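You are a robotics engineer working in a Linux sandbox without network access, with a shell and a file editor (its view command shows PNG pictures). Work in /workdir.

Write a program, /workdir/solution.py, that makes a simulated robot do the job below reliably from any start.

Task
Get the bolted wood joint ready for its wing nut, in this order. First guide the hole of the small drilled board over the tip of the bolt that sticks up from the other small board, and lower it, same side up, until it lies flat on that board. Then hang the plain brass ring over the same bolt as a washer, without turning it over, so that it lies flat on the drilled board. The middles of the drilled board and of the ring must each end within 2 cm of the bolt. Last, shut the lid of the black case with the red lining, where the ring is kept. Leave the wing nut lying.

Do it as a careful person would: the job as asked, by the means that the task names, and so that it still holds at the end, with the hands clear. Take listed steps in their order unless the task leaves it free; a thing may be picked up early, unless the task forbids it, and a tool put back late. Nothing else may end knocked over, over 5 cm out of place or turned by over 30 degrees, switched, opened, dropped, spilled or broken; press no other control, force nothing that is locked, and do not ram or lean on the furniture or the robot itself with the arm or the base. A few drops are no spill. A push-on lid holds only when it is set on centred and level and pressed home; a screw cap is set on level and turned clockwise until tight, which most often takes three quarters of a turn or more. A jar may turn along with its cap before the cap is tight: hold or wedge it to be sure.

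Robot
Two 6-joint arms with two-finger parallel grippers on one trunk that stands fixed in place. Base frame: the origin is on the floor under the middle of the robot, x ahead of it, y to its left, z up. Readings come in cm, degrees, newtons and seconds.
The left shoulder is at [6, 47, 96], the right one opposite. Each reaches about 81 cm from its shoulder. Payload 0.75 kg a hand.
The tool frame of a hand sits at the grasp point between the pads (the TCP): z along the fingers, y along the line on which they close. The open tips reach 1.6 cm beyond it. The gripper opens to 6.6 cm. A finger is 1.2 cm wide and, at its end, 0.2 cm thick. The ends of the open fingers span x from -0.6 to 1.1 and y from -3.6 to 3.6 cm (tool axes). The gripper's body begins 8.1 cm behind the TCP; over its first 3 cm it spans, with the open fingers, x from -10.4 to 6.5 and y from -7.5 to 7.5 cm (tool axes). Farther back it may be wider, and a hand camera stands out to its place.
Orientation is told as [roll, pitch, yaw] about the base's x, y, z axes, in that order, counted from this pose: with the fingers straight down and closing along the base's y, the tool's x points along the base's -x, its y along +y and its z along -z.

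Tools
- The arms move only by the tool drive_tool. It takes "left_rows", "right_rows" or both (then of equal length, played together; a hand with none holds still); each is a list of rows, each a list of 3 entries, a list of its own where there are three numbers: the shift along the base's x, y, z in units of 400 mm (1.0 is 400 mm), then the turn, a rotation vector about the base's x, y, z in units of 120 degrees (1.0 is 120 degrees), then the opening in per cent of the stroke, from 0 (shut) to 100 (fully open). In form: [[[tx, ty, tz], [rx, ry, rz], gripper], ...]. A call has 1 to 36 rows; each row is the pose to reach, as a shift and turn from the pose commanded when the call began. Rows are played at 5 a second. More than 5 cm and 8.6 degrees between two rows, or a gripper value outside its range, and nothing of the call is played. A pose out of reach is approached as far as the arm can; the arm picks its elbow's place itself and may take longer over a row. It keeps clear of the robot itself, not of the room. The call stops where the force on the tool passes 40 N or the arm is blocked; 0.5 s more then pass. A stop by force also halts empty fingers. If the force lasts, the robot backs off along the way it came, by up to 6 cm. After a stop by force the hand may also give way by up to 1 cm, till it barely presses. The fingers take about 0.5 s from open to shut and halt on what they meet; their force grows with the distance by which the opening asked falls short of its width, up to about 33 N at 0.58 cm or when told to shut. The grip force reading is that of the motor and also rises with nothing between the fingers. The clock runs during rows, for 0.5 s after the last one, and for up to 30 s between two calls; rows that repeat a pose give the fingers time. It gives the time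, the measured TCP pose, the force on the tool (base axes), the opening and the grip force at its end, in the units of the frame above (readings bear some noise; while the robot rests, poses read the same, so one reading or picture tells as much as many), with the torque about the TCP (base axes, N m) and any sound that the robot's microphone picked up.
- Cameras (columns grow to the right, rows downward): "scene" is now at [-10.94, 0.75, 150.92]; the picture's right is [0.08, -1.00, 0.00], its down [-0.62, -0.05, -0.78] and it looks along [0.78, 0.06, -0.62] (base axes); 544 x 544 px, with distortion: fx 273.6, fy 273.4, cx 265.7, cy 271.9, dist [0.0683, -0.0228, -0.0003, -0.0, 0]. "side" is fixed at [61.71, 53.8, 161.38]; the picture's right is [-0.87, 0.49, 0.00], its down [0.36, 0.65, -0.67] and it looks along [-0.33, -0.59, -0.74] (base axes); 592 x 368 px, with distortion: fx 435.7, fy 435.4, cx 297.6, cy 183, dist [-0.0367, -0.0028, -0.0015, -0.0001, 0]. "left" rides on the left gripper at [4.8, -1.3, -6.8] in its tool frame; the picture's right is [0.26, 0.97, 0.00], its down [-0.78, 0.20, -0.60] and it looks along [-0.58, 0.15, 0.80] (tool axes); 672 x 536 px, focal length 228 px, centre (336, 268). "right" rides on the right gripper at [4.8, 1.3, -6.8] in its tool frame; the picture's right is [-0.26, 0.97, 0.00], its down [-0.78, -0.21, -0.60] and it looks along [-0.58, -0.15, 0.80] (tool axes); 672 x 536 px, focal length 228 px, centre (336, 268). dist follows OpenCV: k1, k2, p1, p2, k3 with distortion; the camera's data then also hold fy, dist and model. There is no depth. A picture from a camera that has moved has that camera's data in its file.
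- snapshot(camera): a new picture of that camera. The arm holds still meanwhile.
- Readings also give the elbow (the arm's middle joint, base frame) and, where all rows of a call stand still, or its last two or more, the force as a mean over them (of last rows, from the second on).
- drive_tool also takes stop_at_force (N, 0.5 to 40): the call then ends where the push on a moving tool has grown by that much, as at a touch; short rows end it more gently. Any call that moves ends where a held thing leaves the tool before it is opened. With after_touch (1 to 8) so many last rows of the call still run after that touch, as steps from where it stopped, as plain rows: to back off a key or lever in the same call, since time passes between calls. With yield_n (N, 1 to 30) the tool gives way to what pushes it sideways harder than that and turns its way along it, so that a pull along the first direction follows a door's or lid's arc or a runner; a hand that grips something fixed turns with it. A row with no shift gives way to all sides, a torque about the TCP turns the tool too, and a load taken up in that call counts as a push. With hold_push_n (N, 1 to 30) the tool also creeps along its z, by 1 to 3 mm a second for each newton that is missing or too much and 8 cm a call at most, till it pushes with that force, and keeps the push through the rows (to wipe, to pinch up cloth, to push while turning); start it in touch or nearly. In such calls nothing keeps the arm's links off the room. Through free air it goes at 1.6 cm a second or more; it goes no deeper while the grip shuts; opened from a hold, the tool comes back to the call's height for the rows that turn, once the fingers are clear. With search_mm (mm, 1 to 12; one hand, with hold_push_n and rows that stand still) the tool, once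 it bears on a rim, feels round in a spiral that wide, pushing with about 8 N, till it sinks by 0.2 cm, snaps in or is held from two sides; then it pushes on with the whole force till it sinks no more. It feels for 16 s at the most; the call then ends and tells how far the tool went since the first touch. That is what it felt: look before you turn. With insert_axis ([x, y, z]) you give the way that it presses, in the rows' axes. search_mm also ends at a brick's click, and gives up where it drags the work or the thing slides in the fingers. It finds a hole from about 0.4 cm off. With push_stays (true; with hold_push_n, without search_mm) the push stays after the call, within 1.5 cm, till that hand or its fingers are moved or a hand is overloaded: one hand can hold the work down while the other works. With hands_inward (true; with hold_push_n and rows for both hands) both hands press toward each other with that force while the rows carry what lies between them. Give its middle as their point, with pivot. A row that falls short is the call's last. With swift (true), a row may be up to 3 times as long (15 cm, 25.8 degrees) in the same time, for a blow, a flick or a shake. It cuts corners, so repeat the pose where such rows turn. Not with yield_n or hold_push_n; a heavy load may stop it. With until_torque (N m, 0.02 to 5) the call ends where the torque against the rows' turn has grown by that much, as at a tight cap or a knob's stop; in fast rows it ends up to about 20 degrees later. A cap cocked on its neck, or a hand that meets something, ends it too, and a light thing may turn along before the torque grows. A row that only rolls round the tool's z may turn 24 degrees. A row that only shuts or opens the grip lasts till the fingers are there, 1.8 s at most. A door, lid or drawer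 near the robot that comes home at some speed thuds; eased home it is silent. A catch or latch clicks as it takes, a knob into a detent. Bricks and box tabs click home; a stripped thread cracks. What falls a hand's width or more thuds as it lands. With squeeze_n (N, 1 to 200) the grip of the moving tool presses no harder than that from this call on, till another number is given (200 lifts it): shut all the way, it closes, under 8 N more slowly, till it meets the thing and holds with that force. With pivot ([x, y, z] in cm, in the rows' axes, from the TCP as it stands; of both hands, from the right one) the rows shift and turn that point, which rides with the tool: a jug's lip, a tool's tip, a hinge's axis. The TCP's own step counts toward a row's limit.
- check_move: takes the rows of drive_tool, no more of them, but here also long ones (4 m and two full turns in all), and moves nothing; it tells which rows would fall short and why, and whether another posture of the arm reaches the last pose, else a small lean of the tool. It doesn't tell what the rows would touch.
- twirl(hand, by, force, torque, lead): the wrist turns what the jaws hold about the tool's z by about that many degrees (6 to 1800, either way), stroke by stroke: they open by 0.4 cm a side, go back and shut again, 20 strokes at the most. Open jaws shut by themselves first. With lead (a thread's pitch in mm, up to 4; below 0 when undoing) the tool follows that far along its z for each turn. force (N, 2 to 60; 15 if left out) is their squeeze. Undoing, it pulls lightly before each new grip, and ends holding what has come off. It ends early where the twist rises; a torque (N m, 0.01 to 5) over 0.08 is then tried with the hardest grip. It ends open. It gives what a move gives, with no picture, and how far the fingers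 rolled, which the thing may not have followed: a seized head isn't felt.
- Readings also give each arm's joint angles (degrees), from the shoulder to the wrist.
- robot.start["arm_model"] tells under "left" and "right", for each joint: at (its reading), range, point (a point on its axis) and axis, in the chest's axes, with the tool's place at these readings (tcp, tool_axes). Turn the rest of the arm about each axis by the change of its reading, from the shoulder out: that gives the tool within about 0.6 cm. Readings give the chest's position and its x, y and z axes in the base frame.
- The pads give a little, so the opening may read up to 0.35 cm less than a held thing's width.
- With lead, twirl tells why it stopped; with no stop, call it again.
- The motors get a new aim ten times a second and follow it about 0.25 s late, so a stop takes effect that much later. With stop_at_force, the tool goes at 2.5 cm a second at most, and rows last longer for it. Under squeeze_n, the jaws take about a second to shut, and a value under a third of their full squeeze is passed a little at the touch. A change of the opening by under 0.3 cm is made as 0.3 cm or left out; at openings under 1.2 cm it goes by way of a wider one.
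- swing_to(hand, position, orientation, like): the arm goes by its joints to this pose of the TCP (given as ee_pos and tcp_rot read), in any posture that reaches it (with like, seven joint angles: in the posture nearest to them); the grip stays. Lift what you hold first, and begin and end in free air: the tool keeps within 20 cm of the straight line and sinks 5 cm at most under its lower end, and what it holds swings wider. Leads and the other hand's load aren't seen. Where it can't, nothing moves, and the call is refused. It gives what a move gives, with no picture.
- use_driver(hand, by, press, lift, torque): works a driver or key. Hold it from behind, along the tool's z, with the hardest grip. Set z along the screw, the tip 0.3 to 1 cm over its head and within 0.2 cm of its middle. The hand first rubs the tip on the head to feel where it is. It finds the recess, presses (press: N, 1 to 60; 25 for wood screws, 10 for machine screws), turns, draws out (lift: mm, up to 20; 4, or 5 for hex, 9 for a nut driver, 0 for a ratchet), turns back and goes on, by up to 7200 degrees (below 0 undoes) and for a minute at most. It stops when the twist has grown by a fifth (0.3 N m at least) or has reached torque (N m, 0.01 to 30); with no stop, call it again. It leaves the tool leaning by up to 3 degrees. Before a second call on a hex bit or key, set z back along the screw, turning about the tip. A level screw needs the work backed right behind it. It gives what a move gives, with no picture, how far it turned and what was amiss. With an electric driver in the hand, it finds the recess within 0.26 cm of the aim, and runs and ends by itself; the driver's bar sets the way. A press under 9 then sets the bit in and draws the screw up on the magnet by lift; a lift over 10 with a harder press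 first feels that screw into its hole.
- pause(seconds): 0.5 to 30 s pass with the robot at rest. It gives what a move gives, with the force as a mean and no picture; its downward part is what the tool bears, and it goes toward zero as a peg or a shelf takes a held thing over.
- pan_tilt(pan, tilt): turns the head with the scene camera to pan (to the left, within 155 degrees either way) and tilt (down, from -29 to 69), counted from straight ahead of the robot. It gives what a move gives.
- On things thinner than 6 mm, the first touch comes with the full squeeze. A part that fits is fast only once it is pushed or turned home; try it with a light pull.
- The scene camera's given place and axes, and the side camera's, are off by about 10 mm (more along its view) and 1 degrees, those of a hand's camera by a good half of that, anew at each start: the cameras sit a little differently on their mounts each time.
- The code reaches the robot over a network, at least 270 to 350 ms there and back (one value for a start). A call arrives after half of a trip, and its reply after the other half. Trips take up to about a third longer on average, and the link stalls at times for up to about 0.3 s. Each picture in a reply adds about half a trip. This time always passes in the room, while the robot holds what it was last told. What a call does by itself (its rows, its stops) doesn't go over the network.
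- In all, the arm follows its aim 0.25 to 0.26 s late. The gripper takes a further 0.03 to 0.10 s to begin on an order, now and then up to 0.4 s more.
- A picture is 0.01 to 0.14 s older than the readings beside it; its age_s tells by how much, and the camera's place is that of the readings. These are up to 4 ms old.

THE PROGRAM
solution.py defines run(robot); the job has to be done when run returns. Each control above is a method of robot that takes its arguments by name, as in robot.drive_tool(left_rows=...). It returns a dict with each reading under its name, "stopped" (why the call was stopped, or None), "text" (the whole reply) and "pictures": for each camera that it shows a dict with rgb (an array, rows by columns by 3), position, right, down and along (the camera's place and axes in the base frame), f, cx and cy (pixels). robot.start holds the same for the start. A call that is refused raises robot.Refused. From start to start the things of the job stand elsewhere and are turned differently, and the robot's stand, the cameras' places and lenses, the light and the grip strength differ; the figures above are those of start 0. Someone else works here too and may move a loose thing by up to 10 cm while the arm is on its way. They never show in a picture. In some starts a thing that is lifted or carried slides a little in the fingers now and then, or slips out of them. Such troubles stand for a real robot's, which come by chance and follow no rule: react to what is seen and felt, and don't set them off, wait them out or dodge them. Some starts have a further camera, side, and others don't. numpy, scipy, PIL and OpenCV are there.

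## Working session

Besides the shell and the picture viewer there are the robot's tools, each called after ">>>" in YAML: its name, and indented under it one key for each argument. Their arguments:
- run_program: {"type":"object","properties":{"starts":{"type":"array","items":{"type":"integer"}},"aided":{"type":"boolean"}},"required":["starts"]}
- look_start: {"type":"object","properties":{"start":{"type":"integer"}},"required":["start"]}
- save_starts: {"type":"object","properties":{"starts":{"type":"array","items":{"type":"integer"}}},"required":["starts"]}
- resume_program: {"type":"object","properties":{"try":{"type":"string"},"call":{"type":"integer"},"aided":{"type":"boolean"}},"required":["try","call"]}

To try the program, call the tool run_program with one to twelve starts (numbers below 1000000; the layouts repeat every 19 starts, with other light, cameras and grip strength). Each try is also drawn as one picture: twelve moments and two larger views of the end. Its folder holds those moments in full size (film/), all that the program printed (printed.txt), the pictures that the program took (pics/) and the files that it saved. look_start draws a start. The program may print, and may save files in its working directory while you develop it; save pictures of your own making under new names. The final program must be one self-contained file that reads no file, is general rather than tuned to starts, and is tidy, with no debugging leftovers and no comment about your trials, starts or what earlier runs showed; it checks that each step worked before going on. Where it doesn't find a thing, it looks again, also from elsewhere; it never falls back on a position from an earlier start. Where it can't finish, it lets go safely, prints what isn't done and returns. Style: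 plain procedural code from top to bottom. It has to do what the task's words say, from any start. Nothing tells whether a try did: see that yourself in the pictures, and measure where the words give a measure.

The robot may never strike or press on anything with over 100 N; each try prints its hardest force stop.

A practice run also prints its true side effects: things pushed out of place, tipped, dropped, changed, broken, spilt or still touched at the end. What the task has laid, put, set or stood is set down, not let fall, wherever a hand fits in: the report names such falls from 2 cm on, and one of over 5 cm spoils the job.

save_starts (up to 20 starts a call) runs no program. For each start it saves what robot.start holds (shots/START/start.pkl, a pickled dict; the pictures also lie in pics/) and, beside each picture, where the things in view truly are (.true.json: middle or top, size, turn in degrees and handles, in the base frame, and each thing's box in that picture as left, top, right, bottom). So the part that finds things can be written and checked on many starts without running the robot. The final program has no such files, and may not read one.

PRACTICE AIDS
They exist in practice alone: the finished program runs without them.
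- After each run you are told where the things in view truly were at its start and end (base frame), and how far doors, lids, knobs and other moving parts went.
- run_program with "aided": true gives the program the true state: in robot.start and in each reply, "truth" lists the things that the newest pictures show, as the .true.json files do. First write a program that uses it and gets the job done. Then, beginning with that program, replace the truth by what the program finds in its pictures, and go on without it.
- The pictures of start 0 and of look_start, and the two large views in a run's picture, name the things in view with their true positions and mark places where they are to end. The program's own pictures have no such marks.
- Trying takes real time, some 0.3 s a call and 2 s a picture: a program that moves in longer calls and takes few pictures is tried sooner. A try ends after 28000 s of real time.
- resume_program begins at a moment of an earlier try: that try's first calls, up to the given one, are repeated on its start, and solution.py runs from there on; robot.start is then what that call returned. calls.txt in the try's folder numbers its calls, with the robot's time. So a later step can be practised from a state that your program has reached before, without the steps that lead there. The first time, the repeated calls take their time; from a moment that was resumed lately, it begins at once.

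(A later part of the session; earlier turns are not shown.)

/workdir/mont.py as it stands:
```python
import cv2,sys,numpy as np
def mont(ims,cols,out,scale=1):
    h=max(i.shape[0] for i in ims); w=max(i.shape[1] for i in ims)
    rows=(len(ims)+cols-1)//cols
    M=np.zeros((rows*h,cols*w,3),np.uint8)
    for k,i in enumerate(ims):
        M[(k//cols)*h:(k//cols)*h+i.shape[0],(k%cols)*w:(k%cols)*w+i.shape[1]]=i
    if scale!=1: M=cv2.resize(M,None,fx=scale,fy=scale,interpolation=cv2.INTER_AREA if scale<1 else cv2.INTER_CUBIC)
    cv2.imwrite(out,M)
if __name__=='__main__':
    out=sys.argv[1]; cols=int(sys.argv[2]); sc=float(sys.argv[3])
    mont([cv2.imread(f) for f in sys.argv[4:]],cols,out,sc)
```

```bash
cd /workdir && cat dev/p2_vision.py
```

```text
# ---------------------------------------------------------------- pictures

def pose(at, axes):
    return SimpleNamespace(at=np.array(at, float), axes=np.array(axes, float))


def relative(thing, frame):
    return pose((thing.at - frame.at) @ frame.axes, frame.axes.T @ thing.axes)


def attached(thing, frame):
    return pose(frame.at + frame.axes @ thing.at, frame.axes @ thing.axes)


def camera_pose(picture):
    axes = np.transpose([picture["right"], picture["down"], picture["along"]])
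    return pose(picture["position"], Rotation.from_matrix(axes).as_matrix())


def snapshot(arm):
    return arm.robot.snapshot(camera=arm.name)["pictures"][arm.name]


def look(arm):
    return make_view(arm, snapshot(arm))


def hide(view, points):
    """Marks what lies behind the hull of these points as not in view."""
    hull = cv2.convexHull(project(view, points).round().astype(np.int32))
    cv2.fillConvexPoly(view.open, hull, np.nan)
    cv2.polylines(view.open, [hull], True, np.nan, 5)


def make_view(arm, picture):
    """A hand camera's picture with its corrected pose, the hand's pose and the colour maps."""
    given = camera_pose(picture)
    tool = given.axes @ arm.eye.axes.T
    hand = pose(given.at - tool @ arm.eye.at, arm.skew @ tool)
    view = attached(arm.lens, hand)
    view.picture, view.hand = picture, hand
    view.f, view.centre = picture["f"], np.array([picture["cx"], picture["cy"]]) - 0.5
    view.rgb = np.asarray(picture["rgb"], np.float32)
    red, green, blue = np.moveaxis(cv2.GaussianBlur(view.rgb, (0, 0), 1.0) + 3, -1, 0)
    view.wood = (red > 55) & (green > 0.48 * red) & (green < 0.88 * red) & (blue < 0.76 * green) & (blue > 0.3 * green)
    view.lining = (red > 25) & (green < 0.5 * red) & (green > 0.2 * red) & (blue > 0.75 * green)
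    gold = np.log(green / red) + 0.5 * np.log(green / blue)
    view.gold = np.clip(gold - (np.median(gold[view.wood]) if view.wood.any() else -0.1), -0.1, 0.4) * (red > 40)
    view.yellow = np.clip(np.log(green / blue), 0, 0.6)
    view.crimson = np.maximum(view.rgb @ np.float32([1, -2, 1]), 0) + 8
    view.pale = np.maximum(view.rgb @ np.float32([-0.42, 1, 0.2]), 0) + 4
    view.steel = 100 * blue / red
    view.open = np.ones(red.shape, np.float32)
    for side in (-1, 1):
        hide(view, hand.at + finger_corners(side, arm.opening, 7.0) @ hand.axes.T)
    return view


def project(view, points):
    seen = (points - view.at) @ view.axes
    return view.f * seen[..., :2] / np.maximum(seen[..., 2:], 0.1) + view.centre


def on_plane(view, pixels, height):
    flat = (np.asarray(pixels, float) - view.centre) / view.f
    rays = flat @ view.axes[:, :2].T + view.axes[:, 2]
    return view.at + rays * (height - view.at[2]) / np.minimum(rays[..., 2:], -1e-3)


def sample(image, pixels):
    """Picture values at pixels; not a number outside the picture."""
    grid = pixels.astype(np.float32).reshape(len(pixels), -1, 2)
    values = cv2.remap(np.asarray(image, np.float32), grid, None, cv2.INTER_LINEAR, borderValue=(np.nan,) * 3)
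    return values.reshape(pixels.shape[:-1] + image.shape[2:])


def from_above(view, image, middle, heading, size, cell):
    """The picture as a square map of the level plane through middle, its columns running along heading."""
    steps = np.arange(-size / 2, size / 2 + cell / 2, cell)
    places = middle + steps[None, :, None] * level(heading) + steps[:, None, None] * level(heading + 90)
    return sample(image, project(view, places)), places


# ---------------------------------------------------------------- outlines

def straight(start, end, outward, count):
    """An edge as rows of a point, half a step along the edge and the outward direction."""
    start, half = np.array(start, float), (np.array(end, float) - start) / (2 * count)
    return np.array([[start + (2 * i + 1) * half, half, outward] for i in range(count)])


def circle(radius, height, count):
    out = np.array([level(angle) for angle in np.arange(count) * 360 / count])
    return np.stack([radius * out + height * UP, np.cross(UP, out) * radius * 2 / count, out], 1)


def rectangle(long, wide, height=0.0):
    a, b = long / 2, wide / 2
    sides = [straight([0.4 - a, s * b, height], [a - 0.4, s * b, height], [0, s, 0], 12) for s in (-1, 1)]
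    ends = [straight([s * a, 0.4 - b, height], [s * a, b - 0.4, height], [s, 0, 0], 6) for s in (-1, 1)]
    return np.vstack(sides + ends)


def finger_corners(side, opening, back):
    """Tool coordinates of a fingertip's upper and lower corner and of its two outline edges farther back."""
    upper, lower = np.array([0.76, side * opening / 2, 1.6]), np.array([-0.26, side * opening / 2, 1.6])
    return np.array([upper + back * np.array([0.206, side * 0.435, -1]), upper, lower,
                     lower + back * np.array([-0.335, side * 0.087, -1])])


def find_edges(view, image, inside, outline, reach):
    """Where the image falls off across an outline: pixels, normals, and which of them are found and in view."""
    pixels = project(view, outline[:, 0])
    along = project(view, outline[:, 0] + outline[:, 1]) - pixels
    across = along[:, ::-1] * [-1, 1] / np.maximum(length(along), 1e-6)[:, None]
    across *= np.sign(np.sum((project(view, outline[:, 0] + 0.1 * outline[:, 2]) - pixels) * across, 1))[:, None]
    offsets = np.arange(-reach - 3.5, reach + 3.6, 0.5)
    lines = pixels[:, None] + offsets[:, None] * across[:, None]
    profile = sample(image, lines[:, :, None] + np.linspace(-1, 1, 7)[:, None] * along[:, None, None]).mean(2)
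    fall = np.nan_to_num(-6 * gaussian_filter1d(profile, 1.8, order=1, truncate=3))
    allowed = sample(inside, lines - 2.5 * across[:, None]) > 0.5
    best = (fall * allowed * np.exp(-0.5 * (offsets / reach) ** 2))[:, 7:-7].argmax(1) + 7
    rows = np.arange(len(pixels))
    before, peak, after = (fall[rows, best + k] for k in (-1, 0, 1))
    shift = offsets[best] + 0.25 * np.clip((before - after) / np.minimum(before - 2 * peak + after, -1e-6), -2, 2)
    found = allowed[rows, best] & (peak > 0.07 * np.nan_to_num(profile[rows, best - 4]))
    shown = np.isfinite(profile[:, len(offsets) // 2 - 5:len(offsets) // 2 + 6]).all(1)
    return pixels + shift[:, None] * across, across, found & shown, shown


def fit(view, guess, parts, give, reaches=(8, 5, 3, 2)):
    """Moves a pose, within give (cm and degrees, in its own axes), till its outlines lie on edges; parts(eye) lists the outlines."""
    def placed(x):
        return attached(pose(x[:3], turn(x[3:])), guess)

    def misfit(x, points, pixels, across):
        thing = placed(x)
        return np.r_[np.sum((project(view, thing.at + points @ thing.axes.T) - pixels) * across, 1), 0.5 * x / give]

    x = np.zeros(6)
    for reach in reaches:
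        thing, columns = placed(x), []
        for number, (image, inside, outline) in enumerate(parts((view.at - thing.at) @ thing.axes)):
            world = outline @ thing.axes.T + [thing.at, 0 * UP, 0 * UP]
            columns.append((outline[:, 0], *find_edges(view, image, inside, world, reach), [number] * len(outline)))
        points, pixels, across, found, shown, part = (np.concatenate(column) for column in zip(*columns))
        for _ in range(4):
            error = misfit(x, points, pixels, across)
            slope = np.transpose([misfit(x + step, points, pixels, across) - error for step in 1e-4 * np.eye(6)]) / 1e-4
            weight = np.r_[found / (1 + (error[:-6] / (0.25 * reach)) ** 2), np.ones(6)]
            x = x - np.linalg.solve(slope.T * weight @ slope, slope.T @ (weight * error))
    thing = placed(x)
    agrees = found & (np.abs(misfit(x, points, pixels, across)[:-6]) < 1.3)
    thing.shown = [shown[part == k].mean() for k in np.unique(part)]
    thing.match = [agrees[part == k].sum() / max(shown[part == k].sum(), 1) for k in np.unique(part)]
    thing.spread = 0.5 * np.sqrt(np.diag(np.linalg.inv(slope.T * weight @ slope)))
    thing.dbg = pixels, agrees, found  # DEV
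    return thing


def find_lens(arm, views):
    """Measures how the camera really sits on the hand from the outlines of the open fingers."""
    view = views[-1]
    red = np.max([cv2.GaussianBlur(each.rgb[..., 0], (0, 0), 0.6) for each in views], 0)
    dark = 280 - red
    edges = []
    for side in (-1, 1):
        a, b, c, d = finger_corners(side, arm.opening, 3.0)
        edges += [straight(a, b, [1, 0, 0.5], 9), straight(b, c, [0, -side, 0], 4), straight(c, d, [0, -side, 0], 9)]
    outline = np.vstack(edges)
    steps = np.arange(-2.4, 2.41, 0.15)
    shifts = np.stack(np.meshgrid(steps, steps, steps[::2]), -1).reshape(-1, 1, 3)
    within, beyond = (sample(dark, project(view, view.hand.at + (shifts + points) @ view.hand.axes.T))
                      for points in (outline[:, 0] - 0.17 * outline[:, 2], outline[:, 0] + 0.17 * outline[:, 2]))
    best = shifts[np.nan_to_num(np.clip(within - beyond, -40, 40)).sum(1).argmax(), 0]
    hand = fit(view, pose(view.hand.at + view.hand.axes @ best, view.hand.axes), lambda eye: [(dark, red < 95, outline)],
               [1, 1, 1, 0.3, 0.3, 0.3])
    arm.lens = relative(view, hand)
    return hand


def track_grain(first, second, height):
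    """Pixels of the same spots of wood grain in two views."""
    middle = np.r_[on_plane(first, first.centre - [0, 90], height)[:2], height]
    cell, maps, masks = (first.at[2] - height) / first.f, [], []
    for view in (first, second):
        grey = np.log(view.rgb.sum(2) + 10)
        grain = np.dstack([grey - cv2.GaussianBlur(grey, (0, 0), 4), view.wood, view.open])
        flat, places = from_above(view, grain, middle, 0, 400 * cell, cell)
        maps.append(np.clip(128 + 900 * np.nan_to_num(flat[..., 0]), 0, 255).astype(np.uint8))
        masks.append(cv2.erode(np.uint8(flat[..., 1] * flat[..., 2] > 0.5), np.ones((17, 17))))
    spots = cv2.goodFeaturesToTrack(maps[0], 400, 0.01, 8, mask=masks[0] & masks[1], blockSize=9)
    if spots is None:
        return np.zeros((2, 0, 2))
    moved = cv2.calcOpticalFlowPyrLK(maps[0], maps[1], spots, None, winSize=(19, 19), maxLevel=2)[0]
    back = cv2.calcOpticalFlowPyrLK(maps[1], maps[0], moved, None, winSize=(19, 19), maxLevel=2)[0]
    sure = length(back - spots)[:, 0] < 0.4
    return np.array([project(view, places[0, 0] + cell * np.c_[each[sure, 0], np.zeros(sure.sum())])
                     for view, each in ((first, spots), (second, moved))])


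def find_skew(arm, views):
    """Measures how the hand is really turned, and the bench's height, from how the grain shifts between views."""
    pairs = [(a, b, *track_grain(a, b, arm.bench)) for a, b in zip(views, views[1:] + views[:1])]

    def misfit(x):
        errors = [0.2 * x[:4], x[4:] * np.tile([8, 8, 8, 3, 3, 3], len(pairs))]
        for (a, b, here, there), wobble in zip(pairs, x[4:].reshape(-1, 6)):
            a = SimpleNamespace(at=a.at, axes=turn(x[:3]) @ a.axes, f=a.f, centre=a.centre)
            b = SimpleNamespace(at=b.at + wobble[:3], axes=turn(x[:3] + wobble[3:]) @ b.axes, f=b.f, centre=b.centre)
            errors.append((project(b, on_plane(a, here, arm.bench + x[3])) - there).ravel())
        return np.concatenate(errors)

    x = np.zeros(4 + 6 * len(pairs))
    for scale in (6.0, 2.0, 0.7, 0.3):
        x = least_squares(misfit, x, loss="cauchy", f_scale=scale, max_nfev=25).x
    arm.skew, arm.bench = turn(x[:3]) @ arm.skew, arm.bench + x[3]
    arm.R = turn(x[:3]) @ arm.R
    return np.sum(np.abs(misfit(x)[len(x):]) < 0.5) // 2, len(misfit(x)) // 2
```

```bash
cd /workdir && cat dev/p3_things.py
```

```text
# ---------------------------------------------------------------- the things of the job

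DRILLED_LENGTH, BOLTED_LENGTH, BOARD_WIDTH, BOARD_THICKNESS = 14.0, 16.0, 5.0, 1.9
HOLE_RADIUS, BOLT_RADIUS, BOLT_HEIGHT = 0.5, 0.4, 4.3
RING_RADIUS, RING_BORE, RING_THICKNESS = 2.53, 1.75, 0.8
CASE_LENGTH, CASE_WIDTH, CASE_HEIGHT = 19.8, 14.8, 5.0   # measured over the lining
LID_LENGTH, LID_DEPTH, LID_OPEN = 15.4, 2.3, 104.0
LYING = [1.5, 1.5, 1.0, 0.7, 0.7, 5]   # how far the first guess of a level thing's pose may be off


def board_guesses(view, long, height):
    """The poses at which a pale wooden rectangle stands out best on the level plane at this height."""
    cell = 0.25
    a, b = round(long / 2 / cell), round(BOARD_WIDTH / 2 / cell)
    middle = np.r_[on_plane(view, view.centre - [0, 90], height)[:2], height]
    size = np.clip(2.6 * (view.at[2] - height), 2.5 * long, 64)
    maps = np.dstack([np.log(cv2.GaussianBlur(view.pale, (0, 0), 0.8)), view.wood]) * view.open[..., None]
    found = []
    for heading in range(0, 180, 4):
        flat, places = from_above(view, maps, middle, heading, size, cell)
        score = -1.5 * cv2.blur(np.nan_to_num(1 - flat[..., 1]), (2 * a - 3, 2 * b - 3))
        for axis, reach, box, weight in ((0, b, (2 * a, 1), 0.3), (1, a, (1, 2 * b), 0.2)):
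            for side in (-1, 1):
                within, beyond = np.roll(flat, side, axis), np.roll(flat, -2 * side, axis)
                step = np.nan_to_num(np.clip((within[..., 0] - beyond[..., 0]) / 0.25, -1, 1) * within[..., 1])
                score += weight * np.roll(cv2.blur(step, box), -side * reach, axis)
        peaks = (score == cv2.dilate(score, np.ones((9, 9)))) & (score > 0.3)
        found += [(value, heading, place) for value, place in zip(score[peaks], places[peaks])]
    guesses = []
    for _, heading, place in sorted(found, key=lambda each: -each[0]):
        if all(length(place - other.at) > 1.2 for other in guesses):
            guesses.append(pose(place, turn(UP * heading)))
    return guesses[:5]


def bolt_outline(eye, height):
    """The far rim of the bolt's tip and the two sides of its shank."""
    rim = circle(BOLT_RADIUS, height, 16)
    aside = level(bearing(eye) + 90)
    parts = [rim[np.sum((eye - rim[:, 0]) * rim[:, 2], 1) < 0]]
    if length(eye[:2]) > 1.5:
        parts += [straight(s * BOLT_RADIUS * aside, s * BOLT_RADIUS * aside + height * UP, s * aside, 5) for s in (-1, 1)]
    return np.vstack(parts)


def fit_board(view, guess, long, bolt, give=LYING):
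    """Fits a board's top, with a bolt of this height in its middle, or else with a hole there."""
    pale = view.pale * view.open
    mark = (view.steel if bolt else 300 - view.rgb[..., 0]) * view.open
    return fit(view, guess, lambda eye: [(pale, view.wood, rectangle(long, BOARD_WIDTH)),
                                         (mark, mark > 0, bolt_outline(eye, bolt) if bolt else circle(HOLE_RADIUS, 0, 12))], give)


def find_board(view, long, bolt, height, last=None):
    """The board near its last pose, or else anywhere in the view; None if it is not seen."""
    def candidates():
        if last is not None:
            yield last
        yield from board_guesses(view, long, height)

    for guess in candidates():
        board = fit_board(view, guess, long, bolt)
        log("    board", long, bolt, board.at, np.array(board.match), np.array(board.shown))  # DEV
        if board.match[0] > 0.75 and board.shown[0] > 0.45 and board.match[1] > (0.25 if bolt else 0.49) and board.shown[1] > 0.7:
            return board
    return None


def find_tip(view, board, gap):
    """How far the bolt's tip, a dark disc seen through the held board, lies aside of the hole; None if it is not seen."""
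    local = SimpleNamespace(f=view.f, centre=view.centre, **vars(relative(view, board)))
    pixels = project(view, board.at).round() + np.mgrid[-24:25, -24:25].reshape(2, -1).T
    pixels = pixels[length(on_plane(local, pixels, 0)) < HOLE_RADIUS + 0.1]
    top, bottom, below = (on_plane(local, pixels, -depth)[:, :2] for depth in (0, BOARD_THICKNESS, BOARD_THICKNESS + gap))
    shade = np.sqrt(np.nan_to_num(sample(view.rgb[..., 0], pixels)) + 1)

    def explain(x):
        hole = expit((HOLE_RADIUS - length(top - x[:2])) / 0.02)
        through = hole * expit((HOLE_RADIUS - length(bottom - x[:2])) / 0.025)
        tip = through * expit((BOLT_RADIUS - length(below - x[:2] - x[2:])) / 0.025)
        regions = np.c_[1 - hole, hole - through, through - tip, tip]
        shades = np.linalg.solve(regions.T @ regions + 0.01 * np.eye(4), regions.T @ shade)
        return (regions @ shades - shade) / shade.mean(), shades, tip.sum()

    def cost(x):
        error, shades, area = explain(x)
        return error @ error if shades[3] < shades[2] and area > 8 else np.inf

    steps = np.arange(-0.9, 0.91, 0.075)
    x = min((np.array([0, 0, a, b]) for a in steps for b in steps), key=cost)
    x = least_squares(lambda x: np.r_[explain(x)[0], 10 * x[:2]], x, x_scale=0.05, max_nfev=20).x
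    _, (face, _, wood, tip), area = explain(x)
    log("    tip", x, face ** 2, wood ** 2, tip ** 2, area)  # DEV
    return board.axes @ np.r_[x[2:], -gap] * [1, 1, 0] if tip < 0.52 * face and tip < 0.72 * wood and area > 12 else None


def ring_guess(view, height):
    """The pose at which a golden ring stands out best on the level plane at this height."""
    cell = 0.15
    middle = np.r_[on_plane(view, view.centre - [0, 90], height)[:2], height]
    flat, places = from_above(view, view.gold * view.open, middle, 0, np.clip(2.6 * (view.at[2] - height), 24, 64), cell)
    flat = np.clip(np.nan_to_num(flat), 0, 0.2)
    radius = length(np.mgrid[-25:26, -25:26].T * cell)
    bands = [(radius > low) & (radius < high) for low, high in ((RING_BORE + 0.1, RING_RADIUS - 0.1), (0.9, 1.5), (2.9, 3.5))]
    score = cv2.filter2D(flat, -1, sum(weight * band / band.sum() for weight, band in zip((1, -0.6, -0.6), bands)))
    return pose(places.reshape(-1, 3)[score.argmax()], np.eye(3))


def find_ring(view, heights, last=None):
    """The ring near its last pose, or else anywhere at one of these heights; None if it is not seen."""
    def fitted(guess, image):
        image = (image + 0.2) * view.open
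        return fit(view, guess, lambda eye: [(image, view.yellow > 0.3, circle(RING_RADIUS, 0, 42))], [1.5, 1.5, 1, 0.7, 0.7, 0.01])

    guesses = ([] if last is None else [last]) + [ring_guess(view, height) for height in heights]
    rings = [fitted(guess, image) for guess in guesses for image in (view.yellow, np.clip(view.gold, -0.03, 0.15))]
    log("    ring", [(r.at, round(float(r.match[0]), 2), round(float(r.shown[0]), 2)) for r in rings])  # DEV
    ring = max(rings, key=lambda each: each.match[0] * (each.shown[0] > 0.6))
    return ring if ring.match[0] > 0.6 and ring.shown[0] > 0.6 else None


def lining_seen(view, height):
    """The middle of the dark red in view, laid on the level plane at this height; None if there is little of it."""
    places = on_plane(view, np.argwhere(cv2.erode(np.uint8(view.lining), np.ones((3, 3))))[:, ::-1], height)
    places = places[length(places - view.at) < 60]
    return np.median(places, 0) if len(places) > 800 else None


def case_guesses(view, height):
    """Poses of the case's rim that share a corner with a patch of lining."""
    mask = cv2.morphologyEx(cv2.medianBlur(np.uint8(view.lining), 3), cv2.MORPH_CLOSE, np.ones((3, 3)))
    guesses = []
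    for contour in sorted(cv2.findContours(mask, cv2.RETR_EXTERNAL, cv2.CHAIN_APPROX_SIMPLE)[0], key=cv2.contourArea)[-2:]:
        patch = on_plane(view, cv2.convexHull(contour)[:, 0], height)
        sides = np.roll(patch, 1, 0) - patch
        for side in sides[np.argsort(-length(sides))[:3]]:
            for axes in (turn(UP * bearing(side)), turn(UP * (bearing(side) + 90))):
                low, high = (patch @ axes).min(0), (patch @ axes).max(0)
                spare = [CASE_LENGTH, CASE_WIDTH, 0] - (high - low)
                for corner in ([1, 1, 0], [1, -1, 0], [-1, 1, 0], [-1, -1, 0]):
                    at = axes @ ((low + high + spare * corner) / 2)
                    known = any(length(at - each.at) < 0.8 and abs(each.axes[:, 0] @ axes[:, 0]) > 0.995 for each in guesses)
                    if -2.5 < spare.min() and spare.max() < 8 and not known:
                        guesses.append(pose(at, axes))
    return guesses


def find_case(view, height):
    """The rim of the open case; None if it is not seen."""
    crimson = view.crimson * view.open
    outline = rectangle(CASE_LENGTH, CASE_WIDTH)
    for guess in case_guesses(view, height):
        case = fit(view, guess, lambda eye: [(crimson, crimson > 25, outline)], [1.5, 1.5, 1.5, 3, 3, 5], (10, 6, 3, 2))
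        log("    case", case.at, np.array(case.match), np.array(case.shown))  # DEV
        if case.match[0] > 0.9 and case.shown[0] > 0.6:
            return case
    return None
```

```bash
cd /workdir && cat dev/p4_task.py; cat dev/dbg.py; cat dev/off.py; cat dev/show.py
```

```text
# ---------------------------------------------------------------- looking round and handling

LEAN = 30.0   # with this lean the hand's camera looks straight down past the fingertips
OVERHEAD = attitude(0, LEAN, 180)
LOOKOUTS = [(38, 14), (44, 16), (42, 20), (36, 26), (36, 5), (48, 26), (46, 6), (30, 16)]


def set_up(left, right):
    """Clears the view, turns the left hand's camera to the top and measures how it sits."""
    travel(right, [22, -30, 116], attitude(0, 0))
    travel(left, [34, 14, 110], attitude(0, 10, 90))
    travel(left, [36, 12, 105], OVERHEAD)
    left.eye = left.lens = relative(camera_pose(snapshot(left)), pose(left.p, left.R))
    pictures = []
    for spot in LOOKOUTS[:3]:
        travel(left, [*spot, left.bench + 20], OVERHEAD)
        pictures.append(snapshot(left))
    find_lens(left, [make_view(left, picture) for picture in pictures])
    for _ in range(2):
        n = find_skew(left, [make_view(left, picture) for picture in pictures])
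    log("skew", n, turn_between(np.eye(3), left.skew), left.bench, left.lens.at)  # DEV
    return [make_view(left, picture) for picture in pictures]


def search(arm, find, name):
    """Looks for a thing from where the hand is, then from each lookout."""
    thing = find(look(arm))
    for spot in LOOKOUTS:
        if thing is not None:
            return thing
        rise(arm, arm.bench + 20)
        travel(arm, [*spot, arm.bench + 20], OVERHEAD)
        thing = find(look(arm))
    if thing is None:
        raise Trouble(f"{name} was not found")
    return thing


def least_heading(arm, p):
    """The heading farthest to the right that the wrist allows at p with the camera on top."""
    return bearing(p - arm.shoulder) + 12


def stretched(arm, p):
    """Tool axes with which the arm reaches far out to p."""
    lean = np.degrees(np.arcsin(np.clip((length((p - arm.shoulder)[:2]) - 58.3) / 20, 0, 0.8)))
    return attitude(least_heading(arm, p), max(LEAN, lean), 180)


def close_in(arm, thing, grasp, follow, heights):
    """Comes down on a thing by stages, looking after each, and starts over where it has been moved."""
    stage = 0
    for _ in range(20):
        aim = grasp(thing)
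        travel(arm, aim.at + heights[stage] * UP, aim.axes, step=2.0 if heights[stage] > 3 else 0.8)
        before, thing = thing, follow(look(arm), thing)
        if thing is None:
            break
        off = grasp(thing).at + heights[stage] * UP - arm.p
        log("  close", heights[stage], thing.at, np.degrees(thing.axes[:2, 2]), off)  # DEV
        if length(thing.at - before.at) > 1.5:
            rise(arm, aim.at[2] + heights[0])
            stage = 0
        elif stage < len(heights) - 1:
            stage += length(off[:2]) < 0.4 + 0.3 * heights[stage + 1]
        elif np.abs(off).max() < 0.22:
            return thing
    raise Trouble("the hand could not close in")


def take(arm, thing, width):
    """Shuts the fingers on a thing of this width and notes how it sits in the hand."""
    arm.origin = pose(arm.p, arm.R)
    grip(arm, 0)
    log("  grip", arm.opening)  # DEV
    if abs(arm.opening - width) > 0.4:
        raise Trouble("the grasp missed")
    arm.held = relative(thing, arm.origin)
    arm.held.at[1] = 0.0


def carry(arm, at, heading, step=2.0):
    """Brings the held thing, level, to a place and heading."""
    R = turn(UP * heading) @ arm.held.axes.T
    travel(arm, at - R @ arm.held.at, R, step)
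    if arm.opening < 3:
        raise Trouble("the thing slipped out of the fingers")


def release(arm):
    grip(arm, 100)
    arm.held = None
    travel(arm, arm.p + 2.5 * UP, step=0.6)
    rise(arm, arm.bench + 13)


def let_go(arm):
    """Sets what the hand holds back where it was taken, opens the fingers and rises clear."""
    if arm.held is not None and arm.opening > 3:
        height = max(arm.bench + 10, arm.origin.at[2] + 3)
        go(arm, np.r_[arm.p[:2], height], step=1.0)
        go(arm, np.r_[arm.origin.at[:2], height], arm.origin.axes)
        go(arm, arm.origin.at, arm.origin.axes, step=0.8)
    release(arm)


def attempt(step, arm, *details):
    """Does a step; after trouble it lets go and begins the step again, a few times."""
    for tries_left in range(4, -1, -1):
        try:
            return step(arm, *details)
        except Trouble as trouble:
            log("TROUBLE", trouble)  # DEV
            let_go(arm)
            if not tries_left:
                raise


# ---------------------------------------------------------------- the drilled board

def see_drilled(arm, view, last=None):
    return find_board(view, DRILLED_LENGTH, 0, arm.bench + BOARD_THICKNESS, last)


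def see_bolted(arm, view, last=None):
    return find_board(view, BOLTED_LENGTH, BOLT_HEIGHT, arm.bench + BOARD_THICKNESS, last)


def see_held_board(arm):
    """Looks, follows the board's slides in the fingers and masks it; gives the view and the board."""
    view = look(arm)
    board = fit_board(view, attached(arm.held, view.hand), DRILLED_LENGTH, 0, [1, 1, 1, 3, 3, 3])
    log("    held", relative(board, view.hand).at, np.degrees(board.axes[:2, 2]), np.array(board.match))  # DEV
    if board.match[0] > 0.55:
        arm.held = relative(board, view.hand)
    board = attached(arm.held, view.hand)
    corners = np.array([[a * DRILLED_LENGTH / 2, b * BOARD_WIDTH / 2, 0] for a in (-1, 1) for b in (-1, 1)])
    hide(view, board.at + corners @ board.axes.T)
    return view, board


def take_board(arm, board):
    """Grasps the drilled board across its middle, the camera over the hole; gives the height of its top."""
    def heading(board):
        least = least_heading(arm, board.at)
        return max(least, (bearing(board.axes[:, 0]) - least + 25) % 180 + least - 25)

    def grasp(board):
        ahead = np.clip((OVERHEAD @ arm.lens.at)[0], 0.2, 0.9)
        return pose(board.at - ahead * level(heading(board)), attitude(heading(board), LEAN, 180))

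    board = close_in(arm, board, grasp, lambda view, last: see_drilled(arm, view, last), (11, 5, 2.2, 0))
    take(arm, pose(board.at, turn(UP * heading(board))), BOARD_WIDTH)
    see_held_board(arm)
    return board.at[2]


def clear_heading(arm, view, bolted):
    """The heading at which the drilled board has most room beyond the bolt."""
    least = least_heading(arm, bolted.at)
    clutter = (~view.wood | (view.gold > 0.12)) * view.open
    spots = np.array([[a, b, 0] for a in np.arange(4, 8.6, 0.25) for b in np.arange(-3.75, 3.8, 0.25)])

    def crowding(heading):
        covered = np.nan_to_num(sample(clutter, project(view, bolted.at + spots @ turn(UP * heading).T)))
        return covered.mean() + 0.001 * abs(heading - least - 15)

    return min(least + np.arange(0, 90, 5), key=crowding)


def sight_bolt(arm, bolted, height):
    """Finds the bolt from beside it, where the held board does not hide it."""
    spots = [np.array([x - 2, y + 8, height]) for x, y in LOOKOUTS]
    if bolted is not None:
        spots = [np.r_[bolted.at[:2], height] + [back, aside, 0] for back, aside in ((-2, 13), (-6, 17))] + spots
    for spot in spots:
        carry(arm, spot, max(-10, least_heading(arm, spot)))
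        view, _ = see_held_board(arm)
        found = see_bolted(arm, view, bolted)
        if found is not None:
            return found, clear_heading(arm, view, found)
    raise Trouble("the bolt was not found")


def thread(arm, tip, heading):
    """Lines the hole up with the bolt's tip and sinks it on; gives the tip's place, or None if it is not there."""
    gap, missed = 1.3, 0
    for _ in range(30):
        carry(arm, tip + (BOARD_THICKNESS + gap) * UP, heading, step=2.0 if gap > 1 else 0.5)
        view, board = see_held_board(arm)
        aside = find_tip(view, board, max(board.at[2] - BOARD_THICKNESS - tip[2], 0))
        log("  hover", gap, board.at - BOARD_THICKNESS * UP - tip, aside, dev_offset())  # DEV
        if aside is None:
            missed += 1
            if missed > 5:
                return None
            tip = tip + (0.8 * level(heading + 90 * missed) - 0.8 * level(heading + 90 * missed - 90) * (missed > 1))
            continue
        tip = np.r_[(board.at - BOARD_THICKNESS * board.axes[:, 2] + aside)[:2], tip[2]]
        if gap < 1 and length(aside) < 0.15:
            for depth in (0.7, 1.5):
                R = turn(UP * heading) @ arm.held.axes.T
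                go(arm, tip + (BOARD_THICKNESS - depth) * UP - R @ arm.held.at, R, step=0.25, rest=1)
                sunk = tip[2] + BOARD_THICKNESS - (arm.p + arm.R @ arm.held.at)[2]
                see_held_board(arm); log("  sunk", depth, sunk, dev_offset())  # DEV
                if sunk < depth - 0.45:
                    break
            else:
                return tip
        gap = 0.6
    raise Trouble("the hole did not go over the bolt")


def lower(arm, at, heading):
    """Lowers the held thing till it bears lightly at this place."""
    R = turn(UP * heading) @ arm.held.axes.T
    for _ in range(3):
        go(arm, at - 0.3 * UP - R @ arm.held.at, R, step=0.4, rest=1)
        above = (arm.p + arm.R @ arm.held.at - at)[2]
        log("  lower", above, dev_offset())  # DEV
        if above < 0.35 or arm.opening < 3:
            return
    raise Trouble("the thing did not go down")


def mount_board(arm, views):
    """Puts the drilled board over the bolt; gives its pose there."""
    bolted = next(filter(None, (see_bolted(arm, view) for view in views)), None)
    board = next(filter(None, (see_drilled(arm, view) for view in views)), None)
    views.clear()
    board = board or search(arm, lambda view: see_drilled(arm, view), "the drilled board")
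    top = take_board(arm, board)
    height = top + BOLT_HEIGHT + BOARD_THICKNESS + 1.6
    travel(arm, arm.p + (height - top) * UP, step=1.5)
    for _ in range(3):
        bolted, heading = sight_bolt(arm, bolted, height)
        log("bolt", bolted.at, heading)  # DEV
        tip = thread(arm, np.r_[bolted.at[:2], top + BOLT_HEIGHT], heading)
        if tip is not None:
            joint = pose(np.r_[tip[:2], top + BOARD_THICKNESS], turn(UP * heading))
            lower(arm, joint.at, heading)
            release(arm)
            return joint
    raise Trouble("the bolt did not show through the hole")


# ---------------------------------------------------------------- the ring

def see_joint(arm, view, last):
    return find_board(view, DRILLED_LENGTH, BOLT_HEIGHT - BOARD_THICKNESS, last.at[2], last)


def sight_case(arm):
    """Finds the open case and leaves the hand over it."""
    height = arm.bench + CASE_HEIGHT
    rise(arm, arm.bench + 18)
    red = search(arm, lambda view: lining_seen(view, height), "the case")
    for back, aside in ((13, 3), (13, 3), (17, 6), (10, 6)):
        heading = least_heading(arm, red)
        spot = red - back * level(heading) + aside * level(heading - 90) * 0 + 13 * UP + [-1, 0, 0]
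        travel(arm, spot, stretched(arm, red + [-4, 4, 0]))
        view = look(arm)
        case = find_case(view, height)
        if case is not None:
            return case, view
        again = lining_seen(view, height)
        red = red if again is None else again
    raise Trouble("the case was not found")


def hang_ring(arm, joint):
    """Takes the ring and lays it round the bolt; gives the case's pose."""
    case, view = sight_case(arm)
    ring = find_ring(view, [case.at[2] + 0.45])
    if ring is None:
        raise Trouble("the ring was not found")

    def grasp(ring):
        R = stretched(arm, ring.at)
        return pose(ring.at - 0.13 * level(least_heading(arm, ring.at)) - 0.35 * UP - R @ finger_corners(0, 0, 0)[2], R)

    ring = close_in(arm, ring, grasp, lambda view, last: find_ring(view, [last.at[2]], last), (4.5, 1.8, 0))
    log("  ring in case", relative(ring, case).at)  # DEV
    take(arm, pose(ring.at, turn(UP * least_heading(arm, ring.at))), 2 * RING_RADIUS)
    look(arm)  # DEV
    travel(arm, arm.p + 3 * UP, step=0.8)
    heading = least_heading(arm, joint.at) + 5
    for back, up in ((4, 6), (0, 4)):
        carry(arm, joint.at - back * level(heading) + up * UP, heading)
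        seen = see_joint(arm, look(arm), joint)
        log("  joint", seen and seen.at - joint.at)  # DEV
    lower(arm, joint.at + RING_THICKNESS / 2 * UP, heading)
    look(arm)  # DEV
    release(arm)
    view = look(arm)
    ring = find_ring(view, [joint.at[2] + RING_THICKNESS / 2])
    log("  ring laid", ring and ring.at - joint.at, see_joint(arm, view, joint) is not None)  # DEV
    return case


# ---------------------------------------------------------------- the lid

def shut_lid(arm, case):
    """Eases the lid down between the open fingers, then presses it till its catch clicks."""
    back = level(bearing(case.axes[:, 1] * np.sign(case.axes[:, 1] @ case.at)))
    aside = np.cross(UP, back)
    hinge = case.at + LID_LENGTH / 2 * back + aside

    def on_lid(angle, along, out):
        return hinge + turn(aside * angle) @ (out * UP - along * back)

    heading = bearing(hinge + 8 * back - arm.shoulder)
    down = attitude(heading, 33)[:, 2]
    far = np.cross(aside, down) / length(np.cross(aside, down)) * -1
    R = np.c_[np.cross(-far, down), -far, down]
    start = on_lid(LID_OPEN, LID_LENGTH, LID_DEPTH) + 2 * back - 2 * UP - 1.6 * down - 3.3 * far
    travel(arm, np.r_[(hinge - 20 * back + 4 * aside)[:2], hinge[2] + 27], R)
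    travel(arm, start + 7 * UP, R)
    travel(arm, start, R, step=1.0)
    for angle in (95, 82, 70):
        go(arm, on_lid(angle, LID_LENGTH, LID_DEPTH) + 1.2 * down - 3.3 * far, R, step=1.0)
    for angle in (45, 30, 15):
        go(arm, on_lid(angle, LID_LENGTH, 0) + 0.4 * down + 3.3 * far, R, step=1.0)
    go(arm, arm.p - 3.5 * back - 0.5 * UP, R, step=0.4)
    travel(arm, arm.p + 4 * UP)
    arm.grip = 0
    R = attitude(heading + 10, 10)
    travel(arm, on_lid(0, LID_LENGTH - 1.8, LID_DEPTH + 2.5) - 1.6 * R[:, 2], R)
    depth = 0
    while "click" not in arm.heard and depth < 12 and push(arm, -(1.5 if depth < 1 else 0.6) * UP):
        depth += 1.5 if depth < 1 else 0.6
        log("  press", depth, arm.p, arm.reply["right_wrist_force"], arm.heard)  # DEV
    push(arm, (depth + 8) * UP, 10)
    if "click" not in arm.heard:
        raise Trouble("the lid's catch did not click")


def run(robot):
    dev_start(robot)  # DEV
    left, right = make_arm(robot, "left"), make_arm(robot, "right")
    try:
        views = set_up(left, right)
        joint = attempt(mount_board, left, views)
        case = attempt(hang_ring, left, joint)
        rise(left, left.bench + 18)
        travel(left, [34, 18, left.bench + 20], attitude(-20, 45, 180))
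        shut_lid(right, case)
        look(left)  # DEV
    except (Trouble, robot.Refused) as trouble:
        print("Not done:", trouble)
    finally:  # DEV
        dump(robot)  # DEV


import pickle, time, sys
PICS = []
LOG = None
np.set_printoptions(precision=2, suppress=True, linewidth=220, legacy='1.25')
def log(*a):
    print(*[round(x, 2) if isinstance(x, float) else x for x in a], file=LOG, flush=True)
def dev_start(robot):
    global LOG
    LOG = open('log.txt', 'w')
def snapshot(arm):
    r = arm.robot.snapshot(camera=arm.name)
    f = sys._getframe(1)
    while f.f_code.co_name in ('look', 'see_held_board'): f = f.f_back
    p = dict(r['pictures'][arm.name]); p['cam'] = arm.name; p['tag'] = f.f_code.co_name
    p['read'] = {k: v for k, v in r.items() if k != 'pictures'}
    p['last'] = {k: v for k, v in arm.reply.items() if k != 'pictures'}
    p['state'] = {k: getattr(arm, k) for k in ('skew', 'bench', 'lens', 'eye', 'held') if hasattr(arm, k)}
    q = dict(p); q['rgb'] = cv2.imencode('.png', np.asarray(p['rgb']), [cv2.IMWRITE_PNG_COMPRESSION, 1])[1]
    PICS.append(q)
    log(f"  [pic {len(PICS) - 1} {p['tag']}] t={arm.reply['t']}")
    return p
def truth(name):
    for p in PICS[::-1]:
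        for t in p['read'].get('truth', []):
            if t['name'] == name:
                return t
def dev_offset():
    a, b = truth('drilled board'), truth('board with bolt')
    return a and b and ('true', np.array(b['centre']) - a['centre'] + [0, 0, 4.05], a['tilt'])
def dump(robot):
    start = dict(robot.start); start['pictures'] = {k: {a: b for a, b in v.items() if a != 'rgb'} for k, v in start.get('pictures', {}).items()}
    pickle.dump(dict(pics=PICS, start=start), open('data.pkl', 'wb'))
    del PICS[:]
"""offline helpers"""
import pickle,sys,glob,cv2,numpy as np,types
sys.path[:0]=['/workdir','/workdir/dev']
from mont import mont
np.set_printoptions(precision=2,suppress=True,linewidth=220)
S=types.ModuleType('S')
exec(compile(''.join(open(f).read() for f in sorted(glob.glob('/workdir/dev/p[0-9]_*.py'))),'sol','exec'),S.__dict__)
S.log=lambda *a:None
def load(run):
    D=pickle.load(open(f'/workdir/runs/{run}/data.pkl','rb')); st=D['start']
    if 'pictures' not in st:
        st['pictures']=pickle.load(open(f"/workdir/shots/{run.split('start')[1]}/start.pkl",'rb'))['pictures']
    arm=S.make_arm(types.SimpleNamespace(start=st),'left')
    arm.eye=arm.lens=S.relative(S.camera_pose(st['pictures']['left']),S.pose(arm.p,arm.R))
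    return arm,[p for p in D['pics'] if p['cam']=='left']
def view(arm,p):
    arm.opening=p['last']['left_opening']
    for k,v in p.get('state',{}).items(): setattr(arm,k,v)
    if p['rgb'].ndim<3: p=dict(p,rgb=cv2.imdecode(p['rgb'],1))
    return S.make_view(arm,p)
def truth(p,n):
    t=[t for t in p['read'].get('truth',[]) if t['name']==n]
    return (np.array(t[0]['centre']),t[0]['yaw']) if t else (None,None)
def draw(v,things,box=None,k=1,txt='',gamma=1):
    im=(255*(v.rgb[...,::-1]/255)**gamma).astype(np.uint8); x0=y0=0
    if box is not None:
        x0,y0,w,h=[int(a) for a in box]; im=cv2.warpAffine(im,np.float32([[1,0,-x0],[0,1,-y0]]),(w,h))
    im=cv2.resize(im,None,fx=k,fy=k,interpolation=cv2.INTER_CUBIC)
    for t in things:
        if t is None: continue
        for q,a,f in zip(*t.dbg):
            if np.all(np.abs(q)<5000): cv2.circle(im,tuple((((q-[x0,y0]+.5)*k-.5)*16).round().astype(int)),20,(0,255,0) if a else (0,255,255) if f else (0,0,255),-1,cv2.LINE_AA,4)
    cv2.putText(im,txt,(4,16),0,.5,(255,255,255),1)
    return im
RUNS=[r.split('/')[-1] for r in sorted(glob.glob('/workdir/runs/00[35]_*'))]
import pickle,sys,cv2,numpy as np
sys.path.insert(0,'/workdir')
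from mont import mont
# show.py out cols scale run:idx,idx run:tag
out,cols,sc=sys.argv[1],int(sys.argv[2]),float(sys.argv[3])
ims=[]
for a in sys.argv[4:]:
    run,sel=a.split(':')
    D=pickle.load(open(f'/workdir/runs/{run}/data.pkl','rb'))['pics']
    for s in sel.split(','):
        idx=range(len(D)) if s=='all' else [int(s)%len(D)] if s.lstrip('-').isdigit() else range(*map(int,s.split('..'))) if '..' in s else [i for i,p in enumerate(D) if p['tag']==s]
        for i in idx:
            if i>=len(D): continue
            im=D[i]['rgb']; im=np.ascontiguousarray((cv2.imdecode(im,1) if im.ndim<3 else im)[...,::-1])
            cv2.putText(im,f"{run[4:]} {i} {D[i]['tag']}",(5,22),0,.7,(0,255,0),2)
            ims.append(im)
mont(ims,cols,out,sc)
```

```bash
cd /workdir && ls runs | tr '\n' ' '; ls runs/012_start0; grep -v '^    \|\[pic' runs/012_start0/log.txt; python3 dev/show.py v/a.png 5 0.42 012_start0:all; cat runs/012_start0/calls.txt | wc -l
```

```text
002_start1 003_start0 003_start3 003_start5 003_start9 004_start3 005_start1 005_start15 005_start17 005_start2 005_start4 005_start6 005_start7 005_start8 006_start0 006_start3 006_start7 007_start0 007_start3 007_start7 008_start0 008_start7 009_start0 009_start1 010_start0 010_start1 011_start1 011_start2 011_start4 012_start0 012_start1 012_start3 calls.txt
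data.pkl
film
film.png
log.txt
pics
printed.txt
solution.py
skew (685, 885) [ 1.87 -2.51 -2.75] 79.72 [ 3.91 -1.31 -5.38]
  close 11 [39.03 25.1  81.3 ] [-0.25  0.18] [ 0.26  0.09 -0.11]
  close 5 [45.44 22.31 81.68] [ 0.75 -1.49] [ 6.48 -2.99  0.88]
  close 11 [45.33 21.84 81.37] [ 0.1  -1.36] [-0.22 -0.41 -0.55]
  close 5 [45.37 22.06 81.44] [-0.43 -1.08] [0.31 0.12 0.26]
  close 2.2 [45.37 22.09 81.48] [-0.72 -1.08] [-0.03 -0.1   0.1 ]
  close 0 [45.4  22.15 81.52] [-0.86 -2.4 ] [ 0.04  0.12 -0.02]
  grip 4.96
bolt [44.65  7.79 81.74] -18.41
  hover 1.3 [ 0.01 -0.11  1.25] [-0.08 -0.54 -0.  ] ('true', array([-0.1 , -0.5 , -1.25]), 2)
  hover 0.6 [0.01 0.06 0.63] [ 0.03  0.05 -0.  ] ('true', array([ 0.  ,  0.  , -0.75]), 3)
  sunk 0.7 0.78 ('true', array([0.  , 0.1 , 0.75]), 0)
  sunk 1.5 1.46 ('true', array([0.  , 0.  , 1.45]), 1)
  lower -0.03 ('true', array([0.  , 0.  , 1.45]), 1)
  close 4.5 [38.13 -9.56 84.93] [0.02 0.33] [ 0.22 -0.22  0.78]
  close 1.8 [38.28 -9.54 85.66] [-0.16  0.22] [0.17 0.02 0.69]
  close 0 [38.29 -9.56 85.59] [-0.13  0.13] [ 0.01 -0.26  0.16]
  close 0 [38.31 -9.57 85.61] [-0.17  0.09] [-0.14  0.21 -0.27]
  close 0 [38.28 -9.59 85.62] [-0.39 -0.04] [0.09 0.14 0.06]
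  ring in case [4.17 4.07 1.1 ]
  grip 5.05
  joint [ 0.04  0.04 -0.12]
  joint [-0.07  0.03 -0.02]
  lower 0.51 ('true', array([-0.1 ,  0.1 ,  4.35]), 0)
  lower 0.46 ('true', array([-0.1 ,  0.1 ,  4.35]), 0)
  lower 0.44 ('true', array([-0.1 ,  0.1 ,  4.35]), 0)
TROUBLE the thing did not go down
  close 4.5 [38.04 -9.74 85.57] [-0.07  0.03] [ 0.45 -0.42  1.32]
  close 1.8 [37.96 -9.67 85.02] [-0.25  0.24] [-0.08  0.07 -0.55]
  close 0 [38.11 -9.72 85.51] [-0.86  0.19] [ 0.09 -0.13  0.41]
  close 0 [38.07 -9.72 85.54] [-1.27 -0.05] [0.07 0.   0.1 ]
  ring in case [-4.08 -4.19  1.  ]
  grip 5.05
  joint [ 0.08  0.03 -0.13]
  joint [ 0.11 -0.04 -0.06]
  lower 0.55 ('true', array([-0.1 ,  0.1 ,  4.35]), 0)
  lower 0.49 ('true', array([-0.1 ,  0.1 ,  4.35]), 0)
  lower 0.47 ('true', array([-0.1 ,  0.1 ,  4.35]), 0)
TROUBLE the thing did not go down
  close 4.5 [37.86 -9.75 85.6 ] [-0.11  0.33] [ 0.33 -0.24  1.23]
  close 1.8 [37.79 -9.68 85.02] [-0.23  0.51] [-0.1   0.14 -0.84]
  close 0 [38.01 -9.75 85.58] [-0.14  0.77] [ 0.31 -0.12  0.4 ]
  close 0 [37.92 -9.84 85.05] [-0.58  1.05] [ 0.07 -0.15 -0.16]
  ring in case [-3.94 -4.33  0.5 ]
  grip 5.04
  joint [ 0.07  0.   -0.13]
  joint [ 0.03 -0.01 -0.05]
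  lower 0.03 ('true', array([-0.1 ,  0.1 ,  4.35]), 0)
  ring laid [-0.17 -0.13  0.6 ] True
  press 1.5 [ 36.12 -12.6   89.29] [1.8, 2.8, 5.9] 
  press 2.1 [ 36.11 -12.64  88.79] [1.2, 3.2, 7.3] 
  press 2.7 [ 36.13 -12.59  88.43] [0.8, 3.4, 9.9] 
  press 3.3 [ 36.19 -12.5   88.22] [0.9, 1.2, 15.5] click
151
```

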